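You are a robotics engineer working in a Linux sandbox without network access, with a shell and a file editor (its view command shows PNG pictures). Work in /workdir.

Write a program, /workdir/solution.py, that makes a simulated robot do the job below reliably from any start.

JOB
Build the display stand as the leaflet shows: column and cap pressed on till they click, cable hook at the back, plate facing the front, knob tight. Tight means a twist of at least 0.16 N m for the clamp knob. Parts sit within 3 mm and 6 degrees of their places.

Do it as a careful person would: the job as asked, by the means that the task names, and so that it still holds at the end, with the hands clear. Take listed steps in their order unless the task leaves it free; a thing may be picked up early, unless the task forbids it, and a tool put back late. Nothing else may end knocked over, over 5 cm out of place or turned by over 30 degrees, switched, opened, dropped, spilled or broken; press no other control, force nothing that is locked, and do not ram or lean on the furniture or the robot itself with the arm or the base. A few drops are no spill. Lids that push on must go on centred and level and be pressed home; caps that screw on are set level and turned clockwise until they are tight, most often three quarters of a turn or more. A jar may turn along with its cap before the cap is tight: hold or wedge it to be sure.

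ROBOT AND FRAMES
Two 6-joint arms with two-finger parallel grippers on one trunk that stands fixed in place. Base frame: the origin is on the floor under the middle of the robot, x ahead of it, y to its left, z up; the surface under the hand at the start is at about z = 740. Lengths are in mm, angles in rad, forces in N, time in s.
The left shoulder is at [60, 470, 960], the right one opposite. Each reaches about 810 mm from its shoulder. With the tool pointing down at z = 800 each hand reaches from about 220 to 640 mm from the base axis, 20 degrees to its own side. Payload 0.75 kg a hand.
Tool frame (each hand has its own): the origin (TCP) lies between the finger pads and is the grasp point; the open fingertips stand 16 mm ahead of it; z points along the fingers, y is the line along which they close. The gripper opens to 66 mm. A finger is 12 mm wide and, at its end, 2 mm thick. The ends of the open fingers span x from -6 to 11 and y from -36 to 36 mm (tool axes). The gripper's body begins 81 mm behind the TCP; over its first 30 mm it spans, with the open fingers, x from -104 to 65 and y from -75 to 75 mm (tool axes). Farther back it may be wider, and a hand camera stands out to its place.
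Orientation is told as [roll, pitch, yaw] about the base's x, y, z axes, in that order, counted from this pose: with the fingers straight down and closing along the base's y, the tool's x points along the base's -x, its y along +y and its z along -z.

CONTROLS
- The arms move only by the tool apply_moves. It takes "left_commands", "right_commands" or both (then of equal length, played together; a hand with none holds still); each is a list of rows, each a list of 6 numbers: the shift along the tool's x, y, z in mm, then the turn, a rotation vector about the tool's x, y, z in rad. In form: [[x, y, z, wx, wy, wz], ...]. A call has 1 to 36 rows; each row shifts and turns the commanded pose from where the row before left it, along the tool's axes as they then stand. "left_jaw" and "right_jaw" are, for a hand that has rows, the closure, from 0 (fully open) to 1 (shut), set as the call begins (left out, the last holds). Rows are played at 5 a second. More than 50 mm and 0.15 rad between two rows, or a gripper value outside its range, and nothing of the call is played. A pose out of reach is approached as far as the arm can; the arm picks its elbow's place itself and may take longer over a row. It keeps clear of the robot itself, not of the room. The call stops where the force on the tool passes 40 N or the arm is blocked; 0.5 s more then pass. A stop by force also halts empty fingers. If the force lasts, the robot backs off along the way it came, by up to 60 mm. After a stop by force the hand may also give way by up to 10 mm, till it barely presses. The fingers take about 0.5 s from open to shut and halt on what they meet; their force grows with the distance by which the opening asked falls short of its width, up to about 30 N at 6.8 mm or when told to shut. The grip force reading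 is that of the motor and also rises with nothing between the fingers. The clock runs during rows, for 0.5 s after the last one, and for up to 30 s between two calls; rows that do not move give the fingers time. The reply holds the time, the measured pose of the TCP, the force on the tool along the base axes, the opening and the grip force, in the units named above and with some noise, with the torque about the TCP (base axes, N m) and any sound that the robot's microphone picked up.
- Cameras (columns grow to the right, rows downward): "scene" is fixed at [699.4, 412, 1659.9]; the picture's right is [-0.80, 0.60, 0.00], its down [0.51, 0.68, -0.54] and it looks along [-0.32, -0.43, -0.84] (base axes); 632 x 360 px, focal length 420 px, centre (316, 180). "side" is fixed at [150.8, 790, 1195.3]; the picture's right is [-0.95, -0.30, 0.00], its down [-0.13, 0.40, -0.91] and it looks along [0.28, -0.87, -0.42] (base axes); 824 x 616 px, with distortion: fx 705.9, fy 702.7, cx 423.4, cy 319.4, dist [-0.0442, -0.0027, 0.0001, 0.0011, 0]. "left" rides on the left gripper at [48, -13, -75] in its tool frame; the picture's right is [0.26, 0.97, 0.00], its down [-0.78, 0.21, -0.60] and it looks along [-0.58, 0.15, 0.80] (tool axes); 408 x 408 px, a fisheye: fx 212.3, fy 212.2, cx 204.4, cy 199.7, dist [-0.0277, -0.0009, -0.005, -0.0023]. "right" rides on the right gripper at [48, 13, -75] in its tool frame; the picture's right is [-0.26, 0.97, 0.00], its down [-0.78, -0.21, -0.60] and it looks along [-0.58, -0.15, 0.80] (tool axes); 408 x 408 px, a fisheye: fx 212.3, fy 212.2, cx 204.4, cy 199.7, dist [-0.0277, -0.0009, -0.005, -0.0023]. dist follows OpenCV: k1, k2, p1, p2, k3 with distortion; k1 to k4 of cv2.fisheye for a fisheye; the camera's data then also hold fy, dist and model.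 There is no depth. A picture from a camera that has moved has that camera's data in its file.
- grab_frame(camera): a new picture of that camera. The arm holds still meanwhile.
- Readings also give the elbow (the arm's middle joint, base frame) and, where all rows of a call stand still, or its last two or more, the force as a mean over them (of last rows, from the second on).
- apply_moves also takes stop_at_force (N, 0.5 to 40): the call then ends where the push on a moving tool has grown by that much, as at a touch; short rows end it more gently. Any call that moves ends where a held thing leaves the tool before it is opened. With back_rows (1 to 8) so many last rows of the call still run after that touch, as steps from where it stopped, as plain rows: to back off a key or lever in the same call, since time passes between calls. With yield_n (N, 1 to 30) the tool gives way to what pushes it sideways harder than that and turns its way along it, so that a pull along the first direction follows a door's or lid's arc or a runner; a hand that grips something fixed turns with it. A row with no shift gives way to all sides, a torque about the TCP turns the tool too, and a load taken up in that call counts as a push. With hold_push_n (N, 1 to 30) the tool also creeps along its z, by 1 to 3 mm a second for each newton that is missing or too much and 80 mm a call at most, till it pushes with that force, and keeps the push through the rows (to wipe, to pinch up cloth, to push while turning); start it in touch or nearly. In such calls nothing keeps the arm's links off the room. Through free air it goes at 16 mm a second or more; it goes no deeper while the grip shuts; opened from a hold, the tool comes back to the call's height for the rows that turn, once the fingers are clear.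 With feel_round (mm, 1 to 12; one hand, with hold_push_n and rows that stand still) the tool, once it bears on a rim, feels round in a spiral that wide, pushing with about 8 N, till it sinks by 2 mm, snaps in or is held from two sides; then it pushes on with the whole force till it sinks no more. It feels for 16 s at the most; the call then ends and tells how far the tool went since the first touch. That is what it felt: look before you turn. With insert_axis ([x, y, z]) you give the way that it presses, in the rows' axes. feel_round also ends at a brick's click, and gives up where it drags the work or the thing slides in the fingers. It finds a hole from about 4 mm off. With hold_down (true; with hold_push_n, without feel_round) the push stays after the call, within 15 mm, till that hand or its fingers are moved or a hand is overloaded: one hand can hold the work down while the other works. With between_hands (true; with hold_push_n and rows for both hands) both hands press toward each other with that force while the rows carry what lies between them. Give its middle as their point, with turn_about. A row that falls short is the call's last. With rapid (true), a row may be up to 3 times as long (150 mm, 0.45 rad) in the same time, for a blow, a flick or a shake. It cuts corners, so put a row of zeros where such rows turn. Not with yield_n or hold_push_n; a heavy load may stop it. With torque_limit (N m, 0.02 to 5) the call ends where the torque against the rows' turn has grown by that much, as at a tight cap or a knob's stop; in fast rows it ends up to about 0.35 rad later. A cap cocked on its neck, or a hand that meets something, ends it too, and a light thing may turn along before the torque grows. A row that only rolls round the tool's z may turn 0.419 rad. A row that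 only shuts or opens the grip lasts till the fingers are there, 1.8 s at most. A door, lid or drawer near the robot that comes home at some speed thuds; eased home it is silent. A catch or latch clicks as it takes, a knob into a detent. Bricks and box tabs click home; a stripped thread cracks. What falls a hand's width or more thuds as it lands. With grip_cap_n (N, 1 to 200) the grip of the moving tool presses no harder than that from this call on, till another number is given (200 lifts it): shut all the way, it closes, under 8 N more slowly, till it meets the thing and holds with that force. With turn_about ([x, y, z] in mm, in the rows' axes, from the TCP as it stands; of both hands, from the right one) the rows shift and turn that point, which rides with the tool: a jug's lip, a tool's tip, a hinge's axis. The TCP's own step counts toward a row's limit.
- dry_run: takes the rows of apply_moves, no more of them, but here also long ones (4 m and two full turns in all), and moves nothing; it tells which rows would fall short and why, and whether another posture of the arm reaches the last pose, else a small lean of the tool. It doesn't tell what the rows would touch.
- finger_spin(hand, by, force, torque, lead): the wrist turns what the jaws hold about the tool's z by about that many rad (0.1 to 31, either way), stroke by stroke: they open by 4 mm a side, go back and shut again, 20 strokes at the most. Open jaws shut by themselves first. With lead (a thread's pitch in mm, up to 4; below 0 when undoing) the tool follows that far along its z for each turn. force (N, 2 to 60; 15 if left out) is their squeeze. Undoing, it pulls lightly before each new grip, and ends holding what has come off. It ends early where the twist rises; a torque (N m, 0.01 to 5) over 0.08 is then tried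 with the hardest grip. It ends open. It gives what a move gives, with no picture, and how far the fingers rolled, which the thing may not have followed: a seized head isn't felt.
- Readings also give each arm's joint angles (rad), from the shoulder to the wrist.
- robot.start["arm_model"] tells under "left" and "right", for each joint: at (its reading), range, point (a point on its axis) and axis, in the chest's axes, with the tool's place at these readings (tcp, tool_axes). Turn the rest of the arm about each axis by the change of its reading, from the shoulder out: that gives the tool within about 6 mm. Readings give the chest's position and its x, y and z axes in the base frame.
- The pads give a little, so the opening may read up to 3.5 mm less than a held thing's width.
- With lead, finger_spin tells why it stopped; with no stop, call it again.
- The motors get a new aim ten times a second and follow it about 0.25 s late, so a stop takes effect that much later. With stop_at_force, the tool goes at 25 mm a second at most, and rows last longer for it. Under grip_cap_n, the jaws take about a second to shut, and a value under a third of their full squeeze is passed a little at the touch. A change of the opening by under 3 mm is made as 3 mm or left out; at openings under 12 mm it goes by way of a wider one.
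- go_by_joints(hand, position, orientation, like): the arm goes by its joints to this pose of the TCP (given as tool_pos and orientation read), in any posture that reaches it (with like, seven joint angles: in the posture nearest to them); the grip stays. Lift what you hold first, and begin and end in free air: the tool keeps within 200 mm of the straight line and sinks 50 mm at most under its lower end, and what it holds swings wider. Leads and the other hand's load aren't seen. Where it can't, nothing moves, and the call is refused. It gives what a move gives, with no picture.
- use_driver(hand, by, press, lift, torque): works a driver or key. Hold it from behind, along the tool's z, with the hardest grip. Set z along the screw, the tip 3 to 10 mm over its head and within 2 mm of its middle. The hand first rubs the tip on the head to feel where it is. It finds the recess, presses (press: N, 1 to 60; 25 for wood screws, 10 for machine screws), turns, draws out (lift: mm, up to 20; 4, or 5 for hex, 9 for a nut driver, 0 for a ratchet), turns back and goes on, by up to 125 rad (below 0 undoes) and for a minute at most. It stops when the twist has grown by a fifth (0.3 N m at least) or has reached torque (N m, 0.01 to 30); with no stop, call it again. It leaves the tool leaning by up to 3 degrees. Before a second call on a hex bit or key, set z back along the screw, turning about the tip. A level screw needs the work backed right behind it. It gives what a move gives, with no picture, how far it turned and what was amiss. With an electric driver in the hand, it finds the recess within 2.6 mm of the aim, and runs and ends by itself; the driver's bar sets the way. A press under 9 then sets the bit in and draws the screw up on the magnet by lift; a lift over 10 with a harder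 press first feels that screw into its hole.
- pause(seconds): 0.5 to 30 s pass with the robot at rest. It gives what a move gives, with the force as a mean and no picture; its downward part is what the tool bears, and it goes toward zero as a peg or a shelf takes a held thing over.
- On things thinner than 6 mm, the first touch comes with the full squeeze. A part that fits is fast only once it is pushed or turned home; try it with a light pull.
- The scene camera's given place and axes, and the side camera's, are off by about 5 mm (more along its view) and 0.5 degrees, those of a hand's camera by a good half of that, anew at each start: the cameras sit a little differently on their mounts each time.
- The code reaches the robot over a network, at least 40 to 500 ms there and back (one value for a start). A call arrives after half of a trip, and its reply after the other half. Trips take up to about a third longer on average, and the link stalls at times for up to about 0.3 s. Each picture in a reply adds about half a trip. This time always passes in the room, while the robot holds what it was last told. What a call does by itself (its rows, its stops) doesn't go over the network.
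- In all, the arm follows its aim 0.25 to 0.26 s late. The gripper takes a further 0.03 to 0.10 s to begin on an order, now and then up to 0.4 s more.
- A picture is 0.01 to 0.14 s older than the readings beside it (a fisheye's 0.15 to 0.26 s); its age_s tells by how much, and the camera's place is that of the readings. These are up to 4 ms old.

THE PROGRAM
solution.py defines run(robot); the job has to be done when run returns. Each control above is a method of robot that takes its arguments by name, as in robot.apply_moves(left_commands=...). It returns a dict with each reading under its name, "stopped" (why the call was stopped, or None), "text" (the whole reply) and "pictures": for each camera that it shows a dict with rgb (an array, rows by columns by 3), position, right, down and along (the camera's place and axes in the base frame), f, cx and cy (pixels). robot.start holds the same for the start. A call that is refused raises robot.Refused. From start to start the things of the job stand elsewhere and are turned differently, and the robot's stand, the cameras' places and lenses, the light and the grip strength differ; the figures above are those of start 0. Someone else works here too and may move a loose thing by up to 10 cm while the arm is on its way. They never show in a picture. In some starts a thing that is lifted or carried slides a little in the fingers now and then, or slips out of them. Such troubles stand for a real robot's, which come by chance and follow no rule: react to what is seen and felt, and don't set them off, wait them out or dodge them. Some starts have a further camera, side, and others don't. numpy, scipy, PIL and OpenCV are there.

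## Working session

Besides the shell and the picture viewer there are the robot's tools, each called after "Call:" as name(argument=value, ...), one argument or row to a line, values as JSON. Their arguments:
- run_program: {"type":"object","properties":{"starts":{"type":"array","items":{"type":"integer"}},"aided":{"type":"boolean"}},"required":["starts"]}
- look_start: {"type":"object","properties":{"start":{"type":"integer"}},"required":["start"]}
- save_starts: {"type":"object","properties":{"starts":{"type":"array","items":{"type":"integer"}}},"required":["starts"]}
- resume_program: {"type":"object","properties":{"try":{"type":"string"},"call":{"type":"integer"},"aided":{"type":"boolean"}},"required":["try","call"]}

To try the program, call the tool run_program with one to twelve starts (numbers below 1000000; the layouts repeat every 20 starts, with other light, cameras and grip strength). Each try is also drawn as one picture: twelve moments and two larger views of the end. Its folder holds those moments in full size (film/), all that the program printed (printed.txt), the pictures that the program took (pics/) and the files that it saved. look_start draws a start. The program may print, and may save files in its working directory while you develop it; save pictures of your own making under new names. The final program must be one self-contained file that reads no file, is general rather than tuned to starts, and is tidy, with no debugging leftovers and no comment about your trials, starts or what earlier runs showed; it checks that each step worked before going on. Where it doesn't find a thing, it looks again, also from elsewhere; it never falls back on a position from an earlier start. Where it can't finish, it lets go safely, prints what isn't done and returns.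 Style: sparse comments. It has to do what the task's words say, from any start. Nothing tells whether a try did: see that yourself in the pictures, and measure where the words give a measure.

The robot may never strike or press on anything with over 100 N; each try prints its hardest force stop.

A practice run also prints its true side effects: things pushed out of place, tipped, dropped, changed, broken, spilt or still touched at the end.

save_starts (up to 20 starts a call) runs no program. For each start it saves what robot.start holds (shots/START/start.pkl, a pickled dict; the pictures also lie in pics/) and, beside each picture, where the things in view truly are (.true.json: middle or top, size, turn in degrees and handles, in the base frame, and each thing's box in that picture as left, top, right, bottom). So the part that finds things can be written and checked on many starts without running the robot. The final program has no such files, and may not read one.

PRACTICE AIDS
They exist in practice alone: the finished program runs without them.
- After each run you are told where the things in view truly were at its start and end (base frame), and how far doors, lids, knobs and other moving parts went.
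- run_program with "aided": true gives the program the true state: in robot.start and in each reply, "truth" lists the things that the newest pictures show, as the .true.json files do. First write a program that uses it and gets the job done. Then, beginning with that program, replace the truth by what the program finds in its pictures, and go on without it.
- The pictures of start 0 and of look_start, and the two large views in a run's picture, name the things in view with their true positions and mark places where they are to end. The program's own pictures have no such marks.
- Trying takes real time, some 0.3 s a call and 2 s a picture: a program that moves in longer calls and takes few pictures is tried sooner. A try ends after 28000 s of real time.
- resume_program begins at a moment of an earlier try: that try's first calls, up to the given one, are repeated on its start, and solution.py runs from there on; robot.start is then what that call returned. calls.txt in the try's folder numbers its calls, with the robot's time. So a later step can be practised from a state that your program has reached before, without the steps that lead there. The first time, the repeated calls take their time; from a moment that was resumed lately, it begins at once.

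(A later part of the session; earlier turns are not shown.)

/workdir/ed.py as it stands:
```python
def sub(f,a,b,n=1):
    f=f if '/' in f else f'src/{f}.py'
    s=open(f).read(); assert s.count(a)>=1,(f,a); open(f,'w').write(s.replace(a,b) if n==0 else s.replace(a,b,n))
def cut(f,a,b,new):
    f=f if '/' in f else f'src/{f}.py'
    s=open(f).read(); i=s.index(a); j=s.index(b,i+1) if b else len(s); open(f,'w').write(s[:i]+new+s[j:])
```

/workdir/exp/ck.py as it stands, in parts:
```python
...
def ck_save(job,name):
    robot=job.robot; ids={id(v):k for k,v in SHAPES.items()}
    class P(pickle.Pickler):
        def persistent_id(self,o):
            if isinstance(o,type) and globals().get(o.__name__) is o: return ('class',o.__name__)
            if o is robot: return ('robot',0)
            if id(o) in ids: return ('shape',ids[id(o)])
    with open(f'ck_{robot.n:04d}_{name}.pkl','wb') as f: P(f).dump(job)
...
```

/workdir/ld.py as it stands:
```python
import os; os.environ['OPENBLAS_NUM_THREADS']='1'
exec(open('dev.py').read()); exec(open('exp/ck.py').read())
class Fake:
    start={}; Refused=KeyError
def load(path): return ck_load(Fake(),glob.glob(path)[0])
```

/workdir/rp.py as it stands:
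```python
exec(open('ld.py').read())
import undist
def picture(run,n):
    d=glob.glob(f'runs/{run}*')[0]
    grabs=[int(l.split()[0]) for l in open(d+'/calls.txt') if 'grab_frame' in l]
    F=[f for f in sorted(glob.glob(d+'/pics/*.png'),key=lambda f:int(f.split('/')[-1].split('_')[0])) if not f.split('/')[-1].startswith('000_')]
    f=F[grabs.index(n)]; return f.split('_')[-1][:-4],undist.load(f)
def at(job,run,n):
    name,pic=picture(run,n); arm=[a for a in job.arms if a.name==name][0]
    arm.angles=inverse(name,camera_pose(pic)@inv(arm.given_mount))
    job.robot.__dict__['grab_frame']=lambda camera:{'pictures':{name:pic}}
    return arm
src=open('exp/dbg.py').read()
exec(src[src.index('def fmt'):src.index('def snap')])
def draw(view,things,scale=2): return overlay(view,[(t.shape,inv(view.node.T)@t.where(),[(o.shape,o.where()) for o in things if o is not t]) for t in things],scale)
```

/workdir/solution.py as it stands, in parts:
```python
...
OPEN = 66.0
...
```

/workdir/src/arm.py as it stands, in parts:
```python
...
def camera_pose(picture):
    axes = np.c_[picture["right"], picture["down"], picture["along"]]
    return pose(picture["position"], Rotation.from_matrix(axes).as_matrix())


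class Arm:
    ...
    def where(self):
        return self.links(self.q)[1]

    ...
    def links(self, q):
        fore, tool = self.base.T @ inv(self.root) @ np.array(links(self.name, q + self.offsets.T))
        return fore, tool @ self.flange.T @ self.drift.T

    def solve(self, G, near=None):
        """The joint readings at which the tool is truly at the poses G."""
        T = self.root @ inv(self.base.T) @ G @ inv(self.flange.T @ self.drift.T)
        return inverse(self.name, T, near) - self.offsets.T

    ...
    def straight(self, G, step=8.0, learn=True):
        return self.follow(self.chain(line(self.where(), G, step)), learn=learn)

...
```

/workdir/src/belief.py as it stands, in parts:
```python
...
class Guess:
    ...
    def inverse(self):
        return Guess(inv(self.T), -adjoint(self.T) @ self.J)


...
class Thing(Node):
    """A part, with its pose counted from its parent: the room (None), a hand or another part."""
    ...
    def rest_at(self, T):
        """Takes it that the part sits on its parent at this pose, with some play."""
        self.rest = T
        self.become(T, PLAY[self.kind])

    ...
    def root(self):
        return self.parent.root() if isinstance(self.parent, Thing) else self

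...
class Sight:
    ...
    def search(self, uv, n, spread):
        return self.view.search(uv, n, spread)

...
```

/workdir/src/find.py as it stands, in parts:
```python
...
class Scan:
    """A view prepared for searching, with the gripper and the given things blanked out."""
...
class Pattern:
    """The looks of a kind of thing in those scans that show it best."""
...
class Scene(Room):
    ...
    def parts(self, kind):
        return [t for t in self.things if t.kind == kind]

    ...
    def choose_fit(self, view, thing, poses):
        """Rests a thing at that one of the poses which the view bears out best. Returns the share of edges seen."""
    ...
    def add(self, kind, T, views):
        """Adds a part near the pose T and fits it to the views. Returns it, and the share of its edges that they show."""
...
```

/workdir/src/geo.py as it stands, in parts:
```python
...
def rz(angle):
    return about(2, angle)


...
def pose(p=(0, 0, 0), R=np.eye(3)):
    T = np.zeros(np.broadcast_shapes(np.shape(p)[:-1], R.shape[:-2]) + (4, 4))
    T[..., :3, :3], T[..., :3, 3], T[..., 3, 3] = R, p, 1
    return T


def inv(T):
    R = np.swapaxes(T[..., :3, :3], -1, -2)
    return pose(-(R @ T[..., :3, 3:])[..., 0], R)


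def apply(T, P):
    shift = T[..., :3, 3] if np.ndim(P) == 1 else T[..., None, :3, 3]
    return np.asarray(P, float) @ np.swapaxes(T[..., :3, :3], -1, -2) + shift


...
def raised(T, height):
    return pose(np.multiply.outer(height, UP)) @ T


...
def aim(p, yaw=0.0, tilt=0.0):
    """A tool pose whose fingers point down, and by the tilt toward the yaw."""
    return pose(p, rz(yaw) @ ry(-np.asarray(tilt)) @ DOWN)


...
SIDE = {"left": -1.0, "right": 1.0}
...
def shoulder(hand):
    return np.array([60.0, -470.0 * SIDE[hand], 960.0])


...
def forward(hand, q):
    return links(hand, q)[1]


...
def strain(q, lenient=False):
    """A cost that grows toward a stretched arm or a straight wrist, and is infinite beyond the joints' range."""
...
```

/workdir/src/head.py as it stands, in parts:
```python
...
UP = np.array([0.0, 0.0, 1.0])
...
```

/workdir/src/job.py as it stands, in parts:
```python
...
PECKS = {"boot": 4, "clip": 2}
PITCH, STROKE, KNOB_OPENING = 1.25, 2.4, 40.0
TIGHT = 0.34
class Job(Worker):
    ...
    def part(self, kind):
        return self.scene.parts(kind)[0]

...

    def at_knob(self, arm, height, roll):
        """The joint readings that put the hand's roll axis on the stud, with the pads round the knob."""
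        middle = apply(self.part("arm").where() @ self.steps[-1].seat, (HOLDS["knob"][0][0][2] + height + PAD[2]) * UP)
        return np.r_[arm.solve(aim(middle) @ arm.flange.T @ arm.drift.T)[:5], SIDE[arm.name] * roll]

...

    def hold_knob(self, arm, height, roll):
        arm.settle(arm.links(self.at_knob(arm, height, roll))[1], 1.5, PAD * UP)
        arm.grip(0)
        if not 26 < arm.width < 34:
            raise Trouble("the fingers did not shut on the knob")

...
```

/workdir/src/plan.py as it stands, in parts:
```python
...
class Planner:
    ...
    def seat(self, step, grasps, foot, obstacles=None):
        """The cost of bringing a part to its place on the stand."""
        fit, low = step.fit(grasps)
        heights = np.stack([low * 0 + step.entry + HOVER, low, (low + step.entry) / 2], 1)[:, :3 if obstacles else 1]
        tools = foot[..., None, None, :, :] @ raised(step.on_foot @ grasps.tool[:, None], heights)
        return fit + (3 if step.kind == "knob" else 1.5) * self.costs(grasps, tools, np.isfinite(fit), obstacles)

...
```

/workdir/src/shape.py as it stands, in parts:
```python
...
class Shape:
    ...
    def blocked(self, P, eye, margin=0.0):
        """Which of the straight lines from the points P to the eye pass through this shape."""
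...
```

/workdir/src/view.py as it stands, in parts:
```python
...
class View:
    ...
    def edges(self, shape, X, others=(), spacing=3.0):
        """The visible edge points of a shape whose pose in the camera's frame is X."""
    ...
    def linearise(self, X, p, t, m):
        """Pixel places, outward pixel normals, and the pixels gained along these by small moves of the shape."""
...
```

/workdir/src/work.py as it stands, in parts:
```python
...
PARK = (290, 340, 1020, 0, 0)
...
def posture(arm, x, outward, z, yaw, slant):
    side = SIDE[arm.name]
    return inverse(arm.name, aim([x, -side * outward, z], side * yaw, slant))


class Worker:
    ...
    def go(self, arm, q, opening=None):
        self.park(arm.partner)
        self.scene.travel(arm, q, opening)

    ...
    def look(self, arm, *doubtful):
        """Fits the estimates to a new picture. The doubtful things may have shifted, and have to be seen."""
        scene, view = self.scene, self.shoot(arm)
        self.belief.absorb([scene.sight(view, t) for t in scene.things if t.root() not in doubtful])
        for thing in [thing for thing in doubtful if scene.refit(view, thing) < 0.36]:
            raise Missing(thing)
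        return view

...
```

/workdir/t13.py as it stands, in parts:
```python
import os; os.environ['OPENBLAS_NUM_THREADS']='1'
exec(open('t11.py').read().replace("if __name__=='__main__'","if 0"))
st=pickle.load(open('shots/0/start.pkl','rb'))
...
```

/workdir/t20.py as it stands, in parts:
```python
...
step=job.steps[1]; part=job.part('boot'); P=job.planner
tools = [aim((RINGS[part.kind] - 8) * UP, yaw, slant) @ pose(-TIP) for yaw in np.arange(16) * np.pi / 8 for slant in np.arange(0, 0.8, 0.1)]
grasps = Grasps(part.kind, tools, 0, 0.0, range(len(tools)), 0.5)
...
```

```bash
cd /workdir; python3 - <<'EOF'
from ed import *
sub('plan','''for yaw in np.arange(16) * np.pi / 8 for slant in np.arange(0, 0.8, 0.1)]''','''for yaw in np.arange(24) * np.pi / 12 for slant in np.arange(0, 0.91, 0.075)]''')
sub('plan','(3 if step.kind == "knob" else 1.5)','(5 if step.kind == "knob" else 1.5)')
cut('job','    def at_knob(','    def hold_knob','''    def at_knob(self, arm, height, roll, above=0.0):
        """The joint readings that put the pads round the knob and the roll axis on the stud, or the hand above that."""
        middle = apply(self.part("arm").where() @ self.steps[-1].seat, (KNOB_GRIP + height + above) * UP)
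        x, y, _ = middle - shoulder(arm.name)
        G = aim(middle, np.arctan2(y, x), above / 200) @ arm.flange.T @ arm.drift.T
        return np.r_[arm.solve(G)[:5], SIDE[arm.name] * roll]

    def come_to_knob(self, height, roll):
        arm = min(self.arms, key=lambda a: strain(self.at_knob(a, height, 0), True))
        self.go(arm, self.at_knob(arm, height, roll, 50), KNOB_OPENING + 4)
        for above in (20, 0):
            self.look(arm, self.part("foot"))
            arm.straight(arm.links(self.at_knob(arm, height, roll, above))[1], 5)
        return arm

''')
sub('job','PITCH, STROKE, KNOB_OPENING = 1.25, 2.4, 40.0','PITCH, STROKE, KNOB_OPENING, KNOB_GRIP = 1.25, 2.4, 40.0, 22.0')
EOF
cat > t21.py <<'EOF'
# dataset: states just before choose_fit
exec(open('rp.py').read())
import re
def cases():
    for d in sorted(glob.glob('runs/025_start*')):
        run=d.split('/')[1]
        cks=sorted((int(f.split('_')[-2]),f) for f in glob.glob(d+'/ck_*.pkl'))
        last=None
        for l in open(d+'/printed.txt'):
            m=re.match(r'\[(\d+)\]     seen on post (\w+) ([\d.]+) (\(.*?\)) ?(.*)',l)
            if m:
                n=int(m[1]); c=[x for x in cks if x[0]<n][-1]
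                yield run,n,m[2],float(m[3]),m[4],m[5],c
def prepare(run,n,ck):
    job=load(ck)
    for a in job.arms: a.calibrated=True; a.adrift=False
    arm=at(job,run+'/',n) if 0 else at2(job,run,n)
    if arm.partner.held is None: arm.partner.angles=posture(arm.partner,*PARK); arm.partner.reading=forward(arm.partner.name,arm.partner.angles)
    arm.width=OPEN
    return job,arm
def at2(job,run,n):
    d='runs/'+run
    grabs=[int(l.split()[0]) for l in open(d+'/calls.txt') if 'grab_frame' in l]
    F=[f for f in sorted(glob.glob(d+'/pics/*.png'),key=lambda f:int(f.split('/')[-1].split('_')[0])) if not f.split('/')[-1].startswith('000_')]
    f=F[grabs.index(n)]; name,pic=f.split('_')[-1][:-4],undist.load(f)
    arm=[a for a in job.arms if a.name==name][0]
    arm.angles=inverse(name,camera_pose(pic)@inv(arm.given_mount))
    job.robot.__dict__['grab_frame']=lambda camera:{'pictures':{name:pic}}
    return arm
if __name__=='__main__':
    for c in cases(): print(*c[:6],c[6][0])
EOF
python3 t21.py | cut -c1-170
```

```text
025_start13 87 column 0.72 (-0.0,0.0,14.0 y0.0 t0.0) true[389.0, -108.0, 862.0] y-255 t0 mine[ 397. -105.  862.] 85
025_start13 109 boot 0.45 (0.2,0.1,-0.1 y0.1 t0.5) true[390.0, -107.0, 772.0] y15 t0 mine[ 398. -105.  772.] 107
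025_start13 156 clip 0.7 (-0.1,0.3,19.9 y-0.1 t0.3) true[376.0, -111.0, 789.0] y14 t0 mine[ 383. -107.  789.] 154
025_start13 180 spacer 0.62 (0.2,0.1,33.7 y0.1 t0.6) true[390.0, -107.0, 813.0] y-165 t0 mine[ 397. -104.  813.] 178
025_start13 203 spacer 0.73 (-0.0,0.3,68.6 y-0.3 t0.0) true[389.0, -107.0, 813.0] y-166 t0 mine[ 397. -104.  848.] 201
025_start13 231 arm 0.76 (-0.0,-0.2,104.1 y0.4 t1.6) true[418.0, -100.0, 905.0] y15 t2 mine[426. -97. 905.] 228
025_start13 262 washer 0.72 (70.1,-0.1,34.2 y-0.0 t0.2) true[458.0, -90.0, 902.0] y-160 t2 mine[465. -87. 902.] 260
025_start13 332 plate 0.78 (69.9,-0.1,39.2 y9.6 t3.9) true[474.0, -83.0, 916.0] y24 t5 mine[482. -80. 916.] 330
025_start13 357 cap 0.0 (0.0,0.0,194.0 y0.0 t0.0) true[390.0, -108.0, 963.0] y15 t0 mine[ 396. -103.  972.] 355
025_start13 360 cap 0.0 (0.0,0.0,194.0 y0.0 t0.0) true[390.0, -108.0, 963.0] y15 t0 mine[ 396. -107.  987.] 355
025_start13 362 cap 0.0 (0.0,0.0,194.0 y0.0 t0.0) true[390.0, -108.0, 963.0] y15 t0 mine[ 389.  -99. 1038.] 355
025_start13 393 cap 0.54 (-0.2,-0.1,193.8 y0.3 t0.2) true[390.0, -108.0, 963.0] y15 t0 mine[ 397. -105.  965.] 391
025_start13 407 cap 0.66 (-0.2,-0.1,193.7 y-0.2 t0.4) true[390.0, -108.0, 963.0] y15 t0 mine[ 397. -105.  965.] 405
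025_start13 423 cap 0.71 (-0.1,-0.2,193.6 y0.2 t0.1) true[390.0, -108.0, 963.0] y15 t0 mine[ 397. -105.  964.] 421
025_start13 438 cap 0.61 (-0.1,0.1,193.8 y0.2 t0.3) true[390.0, -107.0, 963.0] y15 t0 mine[ 397. -105.  965.] 436
025_start13 453 cap 0.73 (-0.1,-0.2,193.6 y0.2 t0.4) true[390.0, -107.0, 963.0] y15 t0 mine[ 397. -105.  964.] 451
025_start13 469 cap 0.66 (-0.2,-0.1,193.6 y-0.2 t0.6) true[390.0, -108.0, 963.0] y15 t0 mine[ 397. -105.  964.] 466
025_start13 485 cap 0.64 (-0.1,0.0,193.7 y-0.2 t0.5) true[390.0, -107.0, 963.0] y15 t0 mine[ 397. -105.  965.] 483
025_start13 503 cap 0.55 (-0.1,0.0,193.9 y-0.1 t0.0) true[390.0, -107.0, 963.0] y15 t0 mine[ 397. -105.  965.] 501
025_start13 523 cap 0.72 (-0.0,-0.2,193.7 y0.1 t0.1) true[390.0, -107.0, 963.0] y15 t0 mine[ 397. -105.  965.] 521
025_start13 543 cap 0.38 (-0.0,-0.0,194.0 y0.2 t0.1) true[390.0, -107.0, 963.0] y15 t0 mine[ 398. -105.  979.] 541
025_start13 577 cap 0.57 (-0.1,-0.1,193.7 y-0.0 t0.1) true[390.0, -107.0, 963.0] y15 t0 mine[ 397. -105.  965.] 575
025_start13 597 cap 0.72 (-0.2,-0.1,193.7 y0.1 t0.2) true[390.0, -107.0, 963.0] y15 t0 mine[ 397. -105.  965.] 595
025_start13 617 cap 0.72 (-0.2,-0.1,193.7 y0.1 t0.2) true[390.0, -107.0, 963.0] y15 t0 mine[ 397. -105.  965.] 615
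025_start13 637 cap 0.7 (-0.1,-0.2,193.7 y0.0 t0.2) true[390.0, -107.0, 963.0] y15 t0 mine[ 397. -105.  965.] 635
025_start13 657 cap 0.74 (-0.1,0.1,193.7 y0.2 t0.1) true[390.0, -107.0, 963.0] y15 t0 mine[ 397. -105.  965.] 655
025_start13 674 cap 0.59 (-0.1,-0.1,193.7 y0.1 t0.1) true[390.0, -107.0, 963.0] y15 t0 mine[ 397. -105.  965.] 671
025_start13 694 cap 0.75 (-0.2,0.0,193.7 y0.2 t0.4) true[390.0, -107.0, 963.0] y15 t0 mine[ 397. -105.  965.] 692
025_start13 714 cap 0.75 (-0.2,-0.2,193.6 y0.2 t0.4) true[390.0, -107.0, 963.0] y15 t0 mine[ 397. -105.  964.] 712
025_start13 734 cap 0.58 (-0.1,-0.2,193.7 y0.0 t0.0) true[391.0, -107.0, 963.0] y15 t0 mine[ 398. -105.  965.] 732
025_start13 754 cap 0.49 (-0.1,0.1,193.9 y0.2 t0.5) true[391.0, -107.0, 963.0] y15 t0 mine[ 398. -104.  972.] 752
025_start13 789 cap 0.44 (0.0,0.1,197.0 y0.4 t0.2) true[391.0, -107.0, 963.0] y15 t0 mine[ 399. -104.  968.] 787
025_start13 809 cap 0.69 (-0.4,-0.0,193.6 y0.1 t0.3) true[391.0, -107.0, 963.0] y15 t0 mine[ 398. -105.  965.] 807
025_start13 829 cap 0.76 (-0.3,-0.1,193.7 y0.1 t0.2) true[391.0, -107.0, 963.0] y15 t0 mine[ 398. -105.  965.] 827
025_start14 165 column 0.68 (0.0,-0.0,14.0 y-0.1 t0.0) true[504.0, -161.0, 862.0] y30 t0 mine[ 503. -160.  862.] 163
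025_start14 203 boot 0.61 (0.2,-0.0,-0.0 y-0.3 t0.2) true[504.0, -161.0, 772.0] y30 t0 mine[ 503. -160.  772.] 201
025_start14 228 clip 0.76 (0.0,-0.0,19.8 y0.4 t0.3) true[511.0, -173.0, 789.0] y-240 t0 mine[ 510. -172.  789.] 226
025_start14 272 spacer 0.6 (0.0,0.1,33.7 y0.0 t0.3) true[504.0, -161.0, 813.0] y30 t0 mine[ 503. -160.  813.] 270
025_start14 312 spacer 0.54 (0.1,-0.0,68.8 y-0.3 t0.0) true[504.0, -161.0, 848.0] y-60 t0 mine[ 503. -160.  848.] 310
025_start14 337 arm 0.81 (-0.1,-0.0,104.0 y0.0 t1.6) true[489.0, -136.0, 905.0] y-240 t2 mine[ 488. -134.  905.] 335
025_start14 363 washer 0.73 (69.7,0.2,34.2 y0.0 t0.1) true[467.0, -102.0, 903.0] y-212 t1 mine[ 467. -101.  902.] 361
025_start14 386 plate 0.7 (69.9,0.0,39.4 y10.0 t3.6) true[456.0, -87.0, 916.0] y-230 t5 mine[455. -86. 916.] 384
025_start14 431 cap 0.61 (0.1,0.2,193.7 y-0.5 t0.1) true[504.0, -161.0, 963.0] y30 t0 mine[ 503. -160.  965.] 429
025_start14 454 knob 0.79 (70.0,-0.2,71.7 y0.0 t0.5) true[468.0, -98.0, 946.0] y-172 t2 mine[468. -98. 945.] 452
025_start14 456 knob 0.8 (70.0,-0.2,71.6 y0.0 t0.5) true[468.0, -98.0, 946.0] y-172 t2 mine[468. -98. 945.] 454
025_start14 458 knob 0.8 (70.0,-0.2,71.7 y0.0 t0.6) true[468.0, -98.0, 946.0] y-172 t2 mine[468. -98. 945.] 456
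025_start14 460 knob 0.82 (70.1,-0.1,71.6 y0.0 t0.4) true[468.0, -98.0, 946.0] y-172 t2 mine[468. -98. 946.] 458
025_start14 462 knob 0.82 (70.0,0.0,71.4 y-0.0 t0.6) true[468.0, -98.0, 946.0] y-172 t2 mine[468. -98. 945.] 460
025_start14 464 knob 0.64 (69.9,0.0,71.3 y-0.0 t0.3) true[468.0, -98.0, 946.0] y-172 t2 mine[468. -97. 946.] 462
025_start14 466 knob 0.41 (70.0,-0.2,70.0 y0.0 t0.6) true[468.0, -98.0, 946.0] y-172 t2 mine[467. -97. 952.] 464
025_start14 498 knob 0.81 (70.3,-0.1,71.6 y-0.0 t0.5) true[468.0, -98.0, 946.0] y-172 t2 mine[468. -97. 945.] 496
025_start14 500 knob 0.86 (70.3,-0.2,71.6 y-0.0 t0.5) true[468.0, -98.0, 946.0] y-172 t2 mine[468. -97. 945.] 498
025_start16 78 column 0.7 (-0.0,0.0,14.0 y0.1 t0.1) true[368.0, -105.0, 862.0] y-215 t0 mine[ 363. -106.  862.] 76
025_start16 105 boot 0.54 (0.0,0.2,-0.1 y-0.1 t0.2) true[368.0, -104.0, 772.0] y-215 t0 mine[ 364. -106.  772.] 102
025_start16 144 clip 0.67 (-0.1,0.2,19.8 y0.6 t0.4) true[360.0, -116.0, 789.0] y56 t0 mine[ 356. -118.  789.] 142
025_start16 169 spacer 0.72 (-0.1,0.1,33.8 y0.2 t0.6) true[368.0, -104.0, 813.0] y57 t0 mine[ 364. -106.  813.] 167
025_start16 191 spacer 0.66 (0.2,-0.1,68.8 y-0.4 t0.4) true[368.0, -104.0, 848.0] y-215 t0 mine[ 364. -105.  848.] 189
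025_start16 215 arm 0.72 (-0.2,-0.0,105.2 y-0.1 t1.8) true[385.0, -80.0, 905.0] y55 t2 mine[381. -82. 906.] 213
025_start16 243 washer 0.7 (70.2,-0.1,34.3 y-0.0 t0.4) true[408.0, -47.0, 902.0] y-88 t2 mine[404. -48. 902.] 240
025_start16 266 plate 0.72 (69.9,-0.1,39.6 y8.6 t3.7) true[416.0, -30.0, 916.0] y64 t5 mine[413. -32. 916.] 264
025_start16 292 cap 0.58 (-0.1,0.1,193.9 y-0.7 t0.4) true[368.0, -104.0, 963.0] y-216 t0 mine[ 363. -107.  965.] 290
025_start16 313 knob 0.79 (70.2,0.0,74.6 y-0.0 t0.2) true[408.0, -44.0, 946.0] y65 t2 mine[404. -47. 948.] 311
025_start16 377 knob 0.77 (70.1,-0.3,66.8 y0.0 t0.2) true[409.0, -45.0, 939.0] y-187 t2 mine[405. -48. 940.] 375
025_start16 379 plate 0.65 (70.0,0.4,39.2 y-4.4 t1.1) true[419.0, -32.0, 916.0] y51 t3 mine[416. -34. 916.] 375
025_start16 422 knob 0.73 (69.8,0.3,68.2 y0.0 t0.3) true[409.0, -45.0, 939.0] y-74 t2 mine[404. -48. 941.] 420
025_start16 438 knob 0.7 (69.9,-0.0,65.5 y0.0 t0.5) true[409.0, -45.0, 939.0] y-192 t2 mine[406. -48. 938.] 436
025_start16 441 plate 0.68 (69.7,0.1,39.2 y-10.5 t2.6) true[421.0, -33.0, 916.0] y45 t3 mine[417. -36. 916.] 436
025_start16 473 knob 0.81 (70.1,-0.2,65.5 y0.0 t0.3) true[409.0, -45.0, 939.0] y-78 t2 mine[405. -48. 939.] 471
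025_start16 490 knob 0.75 (70.0,0.1,66.9 y0.0 t0.4) true[409.0, -45.0, 939.0] y-187 t2 mine[405. -48. 940.] 488
025_start16 493 plate 0.73 (70.0,0.4,40.4 y0.4 t1.8) true[418.0, -31.0, 916.0] y56 t3 mine[414. -33. 917.] 488
025_start19 82 column 0.65 (-0.0,-0.0,14.0 y-0.0 t0.0) true[516.0, -55.0, 862.0] y-242 t0 mine[517. -60. 862.] 80
025_start2 91 column 0.58 (0.0,-0.0,14.0 y0.0 t0.0) true[490.0, -91.0, 862.0] y19 t0 mine[486. -95. 862.] 88
025_start2 139 boot 0.47 (0.2,-0.0,-0.0 y0.3 t0.3) true[491.0, -92.0, 772.0] y-161 t0 mine[487. -96. 772.] 137
025_start2 177 clip 0.68 (0.1,-0.1,19.7 y0.3 t0.2) true[504.0, -86.0, 789.0] y-161 t0 mine[500. -92. 789.] 175
025_start2 189 spacer 0.0 (0.0,0.0,33.8 y0.0 t0.0) true[293.0, 194.0, 762.0] y-17 t9 mine[487. -96. 813.] 186
025_start2 191 spacer 0.0 (0.0,0.0,33.8 y0.0 t0.0) true[293.0, 194.0, 762.0] y-17 t9 mine[487. -96. 814.] 186
025_start2 193 spacer 0.42 (0.1,0.0,165.4 y0.1 t1.3) true[293.0, 194.0, 762.0] y-17 t9 mine[487. -97. 945.] 186
025_start2 204 spacer 0.42 (0.3,-0.1,33.7 y0.1 t0.4) true[293.0, 194.0, 762.0] y-17 t9 mine[486. -97. 813.] 202
025_start2 227 spacer 0.45 (0.0,0.1,190.5 y0.1 t0.5) true[491.0, -91.0, 813.0] y-251 t0 mine[487. -97. 970.] 224
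025_start2 238 spacer 0.0 (0.0,0.1,190.5 y0.1 t0.5) true[491.0, -91.0, 813.0] y-251 t0 mine[487. -97. 970.] 236
025_start2 240 spacer 0.0 (0.0,0.1,190.5 y0.1 t0.5) true[491.0, -91.0, 813.0] y-251 t0 mine[487. -97. 970.] 236
025_start2 242 spacer 0.0 (0.0,0.1,190.5 y0.1 t0.5) true[491.0, -91.0, 813.0] y-251 t0 mine[487. -97. 970.] 236
025_start2 244 spacer 0.0 (0.0,0.0,68.8 y0.0 t0.0) true[491.0, -91.0, 813.0] y-251 t0 mine[487. -96. 848.] 242
025_start2 247 spacer 0.39 (0.1,-0.0,199.5 y-0.1 t1.0) true[491.0, -91.0, 813.0] y-251 t0 mine[485. -95. 980.] 242
025_start2 260 spacer 0.0 (0.1,-0.0,199.5 y-0.1 t1.0) true[491.0, -91.0, 813.0] y-251 t0 mine[ 484.  -94. 1000.] 258
025_start2 262 spacer 0.0 (0.1,-0.0,199.5 y-0.1 t1.0) true[491.0, -91.0, 813.0] y-251 t0 mine[ 500.  -88. 1051.] 258
025_start2 297 spacer 0.0 (0.1,-0.0,199.5 y-0.1 t1.0) true[491.0, -91.0, 813.0] y-251 t0 mine[487. -97. 979.] 295
025_start2 299 spacer 0.0 (0.1,-0.0,199.5 y-0.1 t1.0) true[491.0, -91.0, 813.0] y-251 t0 mine[487. -96. 979.] 295
025_start2 301 spacer 0.0 (0.1,-0.0,199.5 y-0.1 t1.0) true[491.0, -91.0, 813.0] y-251 t0 mine[487. -97. 979.] 295
025_start2 350 spacer 0.61 (0.0,0.0,68.7 y0.1 t0.1) true[491.0, -91.0, 848.0] y-71 t0 mine[487. -96. 848.] 347
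025_start3 64 column 0.64 (-0.0,-0.0,14.0 y-0.0 t0.0) true[421.0, -117.0, 862.0] y9 t0 mine[ 426. -114.  862.] 62
025_start3 84 boot 0.48 (0.2,0.1,1.2 y-0.0 t0.2) true[422.0, -118.0, 772.0] y-261 t0 mine[ 426. -114.  773.] 82
025_start3 109 clip 0.75 (0.0,0.2,19.7 y0.4 t0.5) true[424.0, -131.0, 789.0] y-261 t0 mine[ 429. -128.  789.] 106
025_start3 133 spacer 0.64 (0.0,-0.0,33.7 y0.1 t0.3) true[422.0, -118.0, 813.0] y9 t0 mine[ 426. -115.  813.] 131
025_start3 160 spacer 0.57 (-0.2,-0.0,68.9 y0.1 t0.2) true[422.0, -118.0, 848.0] y9 t0 mine[ 426. -115.  848.] 157
025_start3 190 arm 0.81 (-0.0,-0.1,104.0 y-0.1 t1.8) true[417.0, -88.0, 905.0] y-261 t2 mine[421. -85. 905.] 188
025_start3 216 washer 0.0 (70.0,0.0,34.2 y0.0 t0.0) true[186.0, 96.0, 48.0] y-268 t180 mine[414. -46. 901.] 214
025_start3 219 washer 0.0 (70.0,0.0,34.2 y0.0 t0.0) true[186.0, 96.0, 48.0] y-268 t180 mine[414. -45. 901.] 214
025_start3 221 washer 0.0 (70.0,0.0,34.2 y0.0 t0.0) true[186.0, 96.0, 48.0] y-268 t180 mine[414. -45. 901.] 214
025_start5 112 column 0.51 (-0.0,-0.1,15.5 y-0.0 t0.1) true[354.0, -91.0, 862.0] y-59 t0 mine[353. -90. 863.] 110
025_start5 134 boot 0.49 (0.0,0.1,-0.1 y0.4 t0.2) true[354.0, -91.0, 772.0] y-59 t0 mine[353. -90. 772.] 132
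025_start5 169 clip 0.62 (0.3,-0.1,19.7 y-0.1 t0.7) true[343.0, -98.0, 789.0] y31 t0 mine[341. -97. 789.] 167
025_start5 195 spacer 0.74 (-0.3,0.0,33.8 y-0.0 t0.6) true[353.0, -91.0, 813.0] y-149 t0 mine[352. -90. 813.] 193
025_start5 216 spacer 0.76 (-0.2,-0.3,69.1 y0.0 t1.2) true[354.0, -91.0, 848.0] y-59 t0 mine[353. -90. 849.] 214
025_start5 240 arm 0.77 (-0.1,-0.1,104.2 y-0.0 t1.7) true[379.0, -75.0, 905.0] y31 t2 mine[379. -74. 905.] 237
025_start5 262 washer 0.63 (70.1,-0.0,34.3 y-0.0 t0.1) true[415.0, -54.0, 902.0] y-161 t2 mine[414. -53. 901.] 260
025_start5 282 plate 0.66 (69.7,-0.0,39.4 y8.6 t3.9) true[428.0, -43.0, 916.0] y40 t5 mine[428. -42. 916.] 280
025_start5 310 cap 0.64 (-0.1,0.2,193.8 y0.4 t0.2) true[354.0, -91.0, 963.0] y-148 t0 mine[353. -90. 965.] 308
025_start5 332 knob 0.76 (70.4,0.4,74.4 y-0.0 t0.2) true[416.0, -54.0, 946.0] y-140 t2 mine[415. -53. 948.] 330
025_start5 334 knob 0.76 (70.3,0.2,74.5 y-0.0 t0.3) true[416.0, -54.0, 946.0] y-140 t2 mine[415. -53. 948.] 332
025_start5 336 knob 0.79 (70.1,0.1,74.5 y-0.0 t0.2) true[416.0, -54.0, 946.0] y-140 t2 mine[415. -53. 948.] 334
025_start5 338 knob 0.77 (70.0,-0.0,74.5 y-0.0 t0.3) true[416.0, -54.0, 946.0] y-140 t2 mine[415. -53. 948.] 336
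025_start5 340 knob 0.76 (70.1,-0.1,74.4 y0.0 t0.1) true[416.0, -54.0, 946.0] y-140 t2 mine[415. -53. 948.] 338
025_start5 342 knob 0.76 (70.1,0.1,73.0 y0.0 t0.1) true[416.0, -54.0, 946.0] y-140 t2 mine[415. -53. 948.] 340
025_start5 344 knob 0.75 (70.0,0.0,68.5 y-0.0 t0.3) true[416.0, -54.0, 946.0] y-140 t2 mine[416. -53. 947.] 342
025_start5 347 knob 0.0 (70.0,0.0,68.5 y-0.0 t0.3) true[416.0, -54.0, 946.0] y-140 t2 mine[419. -49. 962.] 345
025_start5 378 knob 0.76 (69.8,-0.0,75.8 y-0.0 t0.4) true[416.0, -54.0, 946.0] y-140 t2 mine[414. -54. 949.] 376
025_start5 380 knob 0.75 (70.0,-0.2,75.7 y-0.0 t0.3) true[416.0, -54.0, 946.0] y-140 t2 mine[415. -54. 948.] 378
025_start7 86 column 0.61 (-0.0,-0.0,14.0 y-0.0 t0.1) true[494.0, -59.0, 862.0] y-238 t0 mine[494. -54. 862.] 84
025_start7 116 boot 0.43 (0.3,-0.1,-0.1 y0.3 t0.3) true[493.0, -59.0, 772.0] y-238 t0 mine[494. -54. 772.] 114
025_start7 153 clip 0.69 (0.2,0.0,19.8 y-0.2 t0.3) true[506.0, -51.0, 789.0] y-148 t0 mine[506. -47. 789.] 151
025_start7 166 spacer 0.0 (0.0,0.0,33.8 y0.0 t0.0) true[470.0, 209.0, 761.0] y-80 t10 mine[494. -54. 814.] 163
025_start7 168 spacer 0.0 (0.0,0.0,33.8 y0.0 t0.0) true[470.0, 209.0, 761.0] y-80 t10 mine[494. -54. 814.] 163
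025_start7 170 spacer 0.0 (0.0,0.0,33.8 y0.0 t0.0) true[470.0, 209.0, 761.0] y-80 t10 mine[494. -54. 813.] 163
025_start7 226 spacer 0.72 (-0.1,0.1,33.7 y-0.1 t0.3) true[494.0, -58.0, 813.0] y-238 t0 mine[494. -53. 813.] 223
025_start7 248 spacer 0.66 (-0.1,0.1,68.8 y-0.1 t0.9) true[494.0, -58.0, 848.0] y-238 t0 mine[494. -53. 848.] 245
025_start7 275 arm 0.7 (-0.1,0.0,104.1 y1.0 t0.9) true[470.0, -74.0, 905.0] y-146 t0 mine[469. -70. 905.] 273
025_start7 300 washer 0.73 (70.1,0.2,34.3 y0.0 t0.3) true[435.0, -96.0, 902.0] y-150 t2 mine[435. -93. 901.] 298
025_start7 329 plate 0.65 (69.7,-0.2,39.4 y8.6 t3.8) true[421.0, -106.0, 916.0] y-139 t5 mine[ 421. -104.  915.] 327
025_start7 362 cap 0.41 (-0.0,0.1,198.7 y0.2 t0.1) true[491.0, -52.0, 968.0] y-58 t17 mine[494. -52. 970.] 360
025_start7 378 cap 0.0 (-0.0,0.1,198.7 y0.2 t0.1) true[492.0, -52.0, 968.0] y-58 t17 mine[494. -50. 963.] 376
025_start7 381 cap 0.0 (-0.0,0.1,198.7 y0.2 t0.1) true[492.0, -52.0, 968.0] y-58 t17 mine[498. -48. 949.] 376
025_start7 419 cap 0.0 (-0.0,0.1,198.7 y0.2 t0.1) true[492.0, -52.0, 968.0] y-58 t17 mine[494. -52. 970.] 417
025_start7 421 cap 0.41 (-0.1,-0.4,193.8 y0.0 t0.4) true[492.0, -52.0, 968.0] y-58 t17 mine[494. -52. 965.] 417
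025_start7 432 cap 0.55 (0.1,-0.0,193.9 y0.3 t0.4) true[494.0, -57.0, 963.0] y-58 t0 mine[494. -52. 965.] 430
025_start7 454 knob 0.76 (70.1,0.1,71.6 y-0.0 t1.0) true[433.0, -95.0, 946.0] y-251 t2 mine[434. -91. 945.] 452
025_start7 511 knob 0.82 (70.2,0.1,65.4 y0.0 t0.6) true[433.0, -96.0, 939.0] y-248 t2 mine[433. -92. 939.] 509
025_start7 513 plate 0.73 (69.9,0.4,40.2 y-2.3 t2.1) true[419.0, -104.0, 916.0] y-150 t3 mine[ 419. -101.  917.] 509
```

```bash
cd /workdir; cat > t22.py <<'EOF'
exec(open('t21.py').read().replace("if __name__=='__main__'","if 0"))
seen=set(); out=[]
for run,n,kind,score,p,tr,(cn,ck) in cases():
    if (run,kind) in seen and kind in('cap','knob') and run[-2:] in('13','14','t5'): continue
    if run.endswith('t2') and n>204: continue
    seen.add((run,kind))
    job,arm=prepare(run,n,ck); step=job.steps[job.done]
    if step.part is None or step.kind!=kind: continue
    try: view=job.look(arm,step.part.root())
    except Trouble as e: print(run,n,e); continue
    del job.robot.__dict__['grab_frame']
    ck_save(job,'x'); os.rename(glob.glob('ck_*_x.pkl')[0],f'old/ck_0000_{run}-{n}.pkl')
    print(run,n,kind,score,flush=True)
EOF
time python3 t22.py | tail -100 | tr '\n' ';'
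```

```text
025_start13 87 column 0.72;025_start13 109 boot 0.45;025_start13 156 clip 0.7;025_start13 180 spacer 0.62;025_start13 203 spacer 0.73;025_start13 231 arm 0.76;025_start13 262 washer 0.72;025_start13 332 plate 0.78;025_start13 357 cap 0.0;025_start14 165 column 0.68;025_start14 203 boot 0.61;025_start14 228 clip 0.76;025_start14 272 spacer 0.6;025_start14 312 spacer 0.54;025_start14 337 arm 0.81;025_start14 363 washer 0.73;025_start14 386 plate 0.7;025_start14 431 cap 0.61;025_start14 454 knob 0.79;025_start16 78 column 0.7;025_start16 105 boot 0.54;025_start16 144 clip 0.67;025_start16 169 spacer 0.72;025_start16 191 spacer 0.66;025_start16 215 arm 0.72;025_start16 243 washer 0.7;025_start16 266 plate 0.72;025_start16 292 cap 0.58;025_start16 313 knob 0.79;025_start16 377 knob 0.77;025_start16 422 knob 0.73;025_start16 438 knob 0.7;025_start16 473 knob 0.81;025_start16 490 knob 0.75;025_start19 82 column 0.65;025_start2 91 column 0.58;025_start2 139 boot 0.47;025_start2 177 clip 0.68;025_start2 189 spacer 0.0;025_start2 191 spacer 0.0;025_start2 193 spacer 0.42;025_start2 204 spacer 0.42;025_start3 64 column 0.64;025_start3 84 boot 0.48;025_start3 109 clip 0.75;025_start3 133 spacer 0.64;025_start3 160 spacer 0.57;025_start3 190 arm 0.81;025_start3 216 washer 0.0;025_start3 219 washer 0.0;025_start3 221 washer 0.0;025_start5 112 column 0.51;025_start5 134 boot 0.49;025_start5 169 clip 0.62;025_start5 195 spacer 0.74;025_start5 216 spacer 0.76;025_start5 240 arm 0.77;025_start5 262 washer 0.63;025_start5 282 plate 0.66;025_start5 310 cap 0.64;025_start5 332 knob 0.76;025_start7 86 column 0.61;025_start7 116 boot 0.43;025_start7 153 clip 0.69;025_start7 166 spacer 0.0;025_start7 168 spacer 0.0;025_start7 170 spacer 0.0;025_start7 226 spacer 0.72;025_start7 248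 spacer 0.66;025_start7 275 arm 0.7;025_start7 300 washer 0.73;025_start7 329 plate 0.65;025_start7 362 cap 0.41;025_start7 378 cap 0.0;025_start7 381 cap 0.0;025_start7 419 cap 0.0;025_start7 421 cap 0.41;025_start7 432 cap 0.55;025_start7 454 knob 0.76;025_start7 511 knob 0.82;
real	1m12.954s
user	1m12.331s
sys	0m0.824s
```

```bash
cd /workdir; cat > t23.py <<'EOF'
exec(open('rp.py').read())
from scipy.spatial import cKDTree
def pts(scene,view,thing,skip=None):
    X=inv(view.node.T)@thing.where()
    p,t,m,w,c=view.edges(thing.shape,X,[(o.shape,o.where()) for o in scene.things if o is not thing and o is not skip])
    if not len(p): return np.zeros((0,3)),np.zeros((0,2)),np.zeros(0),np.zeros(0)
    uv,n,J=view.linearise(X,p,t,m); o,st=view.search(uv,n,1)
    return apply(X,p+0.5*m),uv,w,st*np.exp(-0.5*(o/0.8)**2)
def stats(job,step):
    scene,view,part=job.scene,job.views[-1],step.part
    turns = np.arange(-0.7, 0.51, 0.05) if step.kind == "plate" else [0.0]
    poses = [raised(step.rest, height) @ pose(R=rz(turn)) for height in np.arange(0, step.entry, 1.5) for turn in turns]
    old=scene.choose_fit(view,part,poses); scan=Scan(view)
    if not old:
        return 'none'
    P,uv,w,s=[np.concatenate(x) for x in zip(*[pts(scene,view,t,part) for t in scene.things if t is not part])]
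    X=inv(part.where())@view.node.T
    hid=part.shape.blocked(apply(X,P),X[:3,3],-1)
    _,u2,w2,s2=pts(scene,view,part)
    dup=cKDTree(uv[~hid]).query(u2)[0]<1.8
    rate=Pattern([scan],part.kind,part.where()).rate(part.where()[None])[0]
    return f'h {part.T[2,3]-step.seat[2,3]:5.1f} old {old:.2f} n {w2.sum():4.0f} nodup {(w2*s2)[~dup].sum()/(w2[~dup].sum()+3):.2f} hidden n {w[hid].sum():4.0f} s {(w*s)[hid].sum()/(w[hid].sum()+1e-9):.2f} rate {rate}'
for f in sorted(glob.glob('old/ck_0000_025*')):
    job=load(f); step=job.steps[job.done]; tag=f[16:-4]
    absent=(tag.startswith('start2-') and step.kind=='spacer') or (tag.startswith('start3-') and step.kind=='washer') or tag in('start7-166','start7-168','start7-170')
    print('A' if absent else 'P',step.kind,tag,stats(job,step),flush=True)
    if not absent and job.done<9:
        step.part.rest_at(step.rest); step=job.steps[job.done+1]
        step.part = Thing(job.belief, step.kind, step.rest, np.zeros(6), job.part(step.base) if step.base!='arm' else [t for t in job.scene.parts('arm')][0])
        step.part.rest_at(step.rest)
        job.scene.things=[t for t in job.scene.things if t.parent or t.kind!=step.kind]+[step.part]
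        print('A',step.kind,tag,stats(job,step),flush=True)
EOF
time python3 t23.py > o1.txt; sort -k1,2 o1.txt | grep -v "^A.*none"; grep -c "^A.*none" o1.txt
```

```text
A boot start16-78 h 180.0 old 0.40 n  253 nodup 0.07 hidden n   31 s 0.62 rate [0.42 0.33 0.9 ]
A boot start5-112 h 180.0 old 0.36 n  260 nodup 0.13 hidden n   26 s 0.39 rate [0.31 0.47 0.73]
A spacer start14-228 h 153.1 old 0.52 n  180 nodup 0.46 hidden n  189 s 0.61 rate [0.24 0.29 0.87]
A spacer start16-144 h 165.2 old 0.39 n  143 nodup 0.31 hidden n   23 s 0.88 rate [0.19 0.25 0.66]
A spacer start2-193 h 131.7 old 0.43 n  287 nodup 0.16 hidden n   47 s 0.75 rate [0.45 0.61 0.88]
A spacer start2-204 h  -0.1 old 0.41 n   86 nodup 0.06 hidden n   38 s 0.47 rate [0.28 0.27 0.2 ]
A spacer start3-109 h 142.7 old 0.39 n  106 nodup 0.38 hidden n   58 s 0.80 rate [0.35 0.34 0.68]
A spacer start7-153 h 164.9 old 0.46 n  150 nodup 0.22 hidden n    0 s 0.00 rate [0.09 0.54 0.64]
A washer start5-240 h  39.1 old 0.40 n   51 nodup 0.38 hidden n    8 s 0.75 rate [0.19 0.01 0.91]
P arm start13-231 h   0.3 old 0.76 n  210 nodup 0.76 hidden n  111 s 0.09 rate [0.55 0.86 0.65]
P arm start14-337 h   0.2 old 0.81 n  209 nodup 0.81 hidden n   78 s 0.12 rate [0.57 0.76 0.54]
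P arm start16-215 h   1.4 old 0.72 n  415 nodup 0.72 hidden n  107 s 0.07 rate [0.48 0.86 0.48]
P arm start3-190 h   0.2 old 0.81 n  207 nodup 0.82 hidden n   92 s 0.09 rate [0.56 0.86 0.52]
P arm start5-240 h   0.4 old 0.77 n  391 nodup 0.76 hidden n  190 s 0.11 rate [0.49 0.81 0.49]
P arm start7-275 h   0.3 old 0.70 n  365 nodup 0.70 hidden n  162 s 0.13 rate [0.44 0.8  0.54]
P boot start13-109 h  -0.1 old 0.45 n   92 nodup 0.45 hidden n   66 s 0.16 rate [0.25 0.96 0.11]
P boot start14-203 h  -0.0 old 0.61 n  115 nodup 0.65 hidden n   43 s 0.28 rate [0.35 0.95 0.08]
P boot start16-105 h  -0.1 old 0.54 n  110 nodup 0.57 hidden n   46 s 0.13 rate [0.33 0.94 0.32]
P boot start2-139 h  -0.0 old 0.47 n   93 nodup 0.45 hidden n   62 s 0.12 rate [0.26 0.93 0.12]
P boot start3-84 h   1.2 old 0.48 n  131 nodup 0.46 hidden n   53 s 0.09 rate [0.26 0.84 0.17]
P boot start5-134 h  -0.1 old 0.49 n  110 nodup 0.47 hidden n   46 s 0.13 rate [0.29 0.95 0.09]
P boot start7-116 h  -0.1 old 0.43 n  111 nodup 0.45 hidden n   48 s 0.11 rate [0.3  0.94 0.08]
P cap start13-357 h  -0.6 old 0.56 n   53 nodup 0.38 hidden n   71 s 0.09 rate [0.58 0.68 0.87]
P cap start14-431 h  -0.3 old 0.61 n  106 nodup 0.33 hidden n   62 s 0.08 rate [0.6  0.79 0.62]
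P cap start16-292 h  -0.1 old 0.58 n  106 nodup 0.21 hidden n   73 s 0.08 rate [0.7  0.76 0.77]
P cap start5-310 h  -0.2 old 0.64 n   54 nodup 0.42 hidden n   65 s 0.13 rate [0.77 0.73 0.94]
P cap start7-362 h   4.7 old 0.41 n  106 nodup 0.26 hidden n   49 s 0.11 rate [0.27 0.69 0.47]
P cap start7-378 none
P cap start7-381 h  -0.0 old 0.36 n   86 nodup 0.35 hidden n   84 s 0.15 rate [0.38 0.75 0.63]
P cap start7-419 none
P cap start7-421 h  -0.1 old 0.42 n  106 nodup 0.24 hidden n   63 s 0.12 rate [0.43 0.82 0.69]
P cap start7-432 h  -0.1 old 0.55 n  106 nodup 0.25 hidden n   84 s 0.11 rate [0.67 0.74 0.84]
P clip start13-156 h   0.1 old 0.70 n  122 nodup 0.66 hidden n   74 s 0.14 rate [0.46 0.78 0.8 ]
P clip start14-228 h  -0.0 old 0.76 n  133 nodup 0.74 hidden n   54 s 0.20 rate [0.48 0.67 0.96]
P clip start16-144 h  -0.0 old 0.67 n  140 nodup 0.70 hidden n   46 s 0.12 rate [0.46 0.87 0.81]
P clip start2-177 h  -0.1 old 0.68 n  129 nodup 0.68 hidden n   56 s 0.20 rate [0.42 0.65 0.97]
P clip start3-109 h  -0.1 old 0.74 n  125 nodup 0.70 hidden n   64 s 0.13 rate [0.47 0.65 0.95]
P clip start5-169 h  -0.1 old 0.62 n  126 nodup 0.56 hidden n   59 s 0.19 rate [0.38 0.56 0.94]
P clip start7-153 h  -0.0 old 0.69 n  134 nodup 0.64 hidden n   47 s 0.17 rate [0.41 0.66 0.92]
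P column start13-87 h  -0.0 old 0.72 n  469 nodup 0.69 hidden n  217 s 0.03 rate [0.62 0.81 0.97]
P column start14-165 h  -0.0 old 0.68 n  505 nodup 0.66 hidden n  225 s 0.06 rate [0.58 0.77 0.98]
P column start16-78 h  -0.0 old 0.70 n  506 nodup 0.69 hidden n  276 s 0.06 rate [0.62 0.68 0.96]
P column start19-82 h  -0.0 old 0.65 n  471 nodup 0.66 hidden n  201 s 0.07 rate [0.58 0.89 0.98]
P column start2-91 h  -0.0 old 0.58 n  469 nodup 0.57 hidden n  123 s 0.05 rate [0.62 0.51 0.97]
P column start3-64 h  -0.0 old 0.64 n  331 nodup 0.64 hidden n  222 s 0.04 rate [0.56 0.75 0.98]
P column start5-112 h   1.5 old 0.51 n  492 nodup 0.52 hidden n  256 s 0.06 rate [0.43 0.82 0.98]
P column start7-86 h  -0.0 old 0.61 n  469 nodup 0.60 hidden n  173 s 0.05 rate [0.53 0.79 0.98]
P knob start14-454 h   6.3 old 0.79 n  123 nodup 0.79 hidden n   99 s 0.06 rate [0.75 0.84 0.99]
P knob start16-313 h   9.2 old 0.79 n   61 nodup 0.81 hidden n   60 s 0.08 rate [0.86 0.89 0.99]
P knob start16-377 h   1.4 old 0.78 n   61 nodup 0.81 hidden n   40 s 0.09 rate [0.74 0.79 1.  ]
P knob start16-422 h   2.8 old 0.73 n   63 nodup 0.79 hidden n   54 s 0.07 rate [0.8  0.9  0.99]
P knob start16-438 h   0.1 old 0.70 n   61 nodup 0.71 hidden n   53 s 0.06 rate [0.75 0.89 0.98]
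P knob start16-473 h   0.1 old 0.81 n   61 nodup 0.81 hidden n   32 s 0.17 rate [0.75 0.85 1.  ]
P knob start16-490 h   1.5 old 0.75 n   61 nodup 0.77 hidden n   58 s 0.06 rate [0.75 0.84 1.  ]
P knob start5-332 h   9.0 old 0.76 n  123 nodup 0.75 hidden n   67 s 0.06 rate [0.75 0.88 0.99]
P knob start7-454 h   6.2 old 0.76 n  122 nodup 0.77 hidden n   84 s 0.07 rate [0.79 0.93 0.92]
P knob start7-511 h  -0.0 old 0.82 n  122 nodup 0.83 hidden n   71 s 0.14 rate [0.73 0.8  0.99]
P plate start13-332 h   0.1 old 0.78 n  423 nodup 0.80 hidden n  136 s 0.08 rate [0.76 0.78 0.93]
P plate start14-386 h   0.2 old 0.70 n  177 nodup 0.71 hidden n  285 s 0.05 rate [0.67 0.82 0.95]
P plate start16-266 h   0.4 old 0.72 n  391 nodup 0.73 hidden n  179 s 0.04 rate [0.67 0.83 0.94]
P plate start5-282 h   0.1 old 0.66 n  479 nodup 0.69 hidden n  107 s 0.11 rate [0.69 0.82 0.96]
P plate start7-329 h   0.2 old 0.65 n  470 nodup 0.65 hidden n   96 s 0.10 rate [0.49 0.43 0.98]
P spacer start13-180 h  -0.1 old 0.62 n  102 nodup 0.63 hidden n   68 s 0.19 rate [0.41 0.76 0.51]
P spacer start13-203 h  -0.2 old 0.73 n   97 nodup 0.72 hidden n   95 s 0.15 rate [0.37 0.92 0.59]
P spacer start14-272 h  -0.1 old 0.60 n   87 nodup 0.58 hidden n   89 s 0.09 rate [0.33 0.8  0.58]
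P spacer start14-312 h   0.0 old 0.54 n   95 nodup 0.58 hidden n   79 s 0.04 rate [0.32 0.92 0.51]
P spacer start16-169 h  -0.0 old 0.72 n   96 nodup 0.78 hidden n   98 s 0.06 rate [0.41 0.8  0.45]
P spacer start16-191 h   0.0 old 0.66 n   94 nodup 0.72 hidden n   81 s 0.07 rate [0.38 0.91 0.43]
P spacer start3-133 h  -0.1 old 0.64 n   84 nodup 0.70 hidden n   80 s 0.06 rate [0.38 0.76 0.66]
P spacer start3-160 h   0.1 old 0.57 n   95 nodup 0.62 hidden n   78 s 0.04 rate [0.34 0.93 0.51]
P spacer start5-195 h  -0.0 old 0.74 n   93 nodup 0.76 hidden n   88 s 0.07 rate [0.43 0.77 0.63]
P spacer start5-216 h   0.3 old 0.76 n  189 nodup 0.75 hidden n   80 s 0.07 rate [0.45 0.9  0.55]
P spacer start7-226 h  -0.1 old 0.72 n   84 nodup 0.78 hidden n   81 s 0.07 rate [0.43 0.72 0.68]
P spacer start7-248 h   0.0 old 0.66 n  188 nodup 0.73 hidden n   85 s 0.07 rate [0.37 0.91 0.62]
P washer start13-262 h   0.0 old 0.72 n   43 nodup 0.74 hidden n   15 s 0.03 rate [0.58 0.65 0.98]
P washer start14-363 h   0.0 old 0.73 n   46 nodup 0.70 hidden n    9 s 0.05 rate [0.63 0.85 0.81]
P washer start16-243 h   0.1 old 0.70 n   92 nodup 0.69 hidden n    9 s 0.04 rate [0.57 0.75 0.9 ]
P washer start5-262 h   0.1 old 0.64 n   46 nodup 0.65 hidden n    8 s 0.01 rate [0.49 0.73 0.98]
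P washer start7-300 h   0.1 old 0.73 n   93 nodup 0.72 hidden n   11 s 0.02 rate [0.64 0.8  0.81]
61
real	3m26.323s
user	3m22.593s
sys	0m0.920s
```

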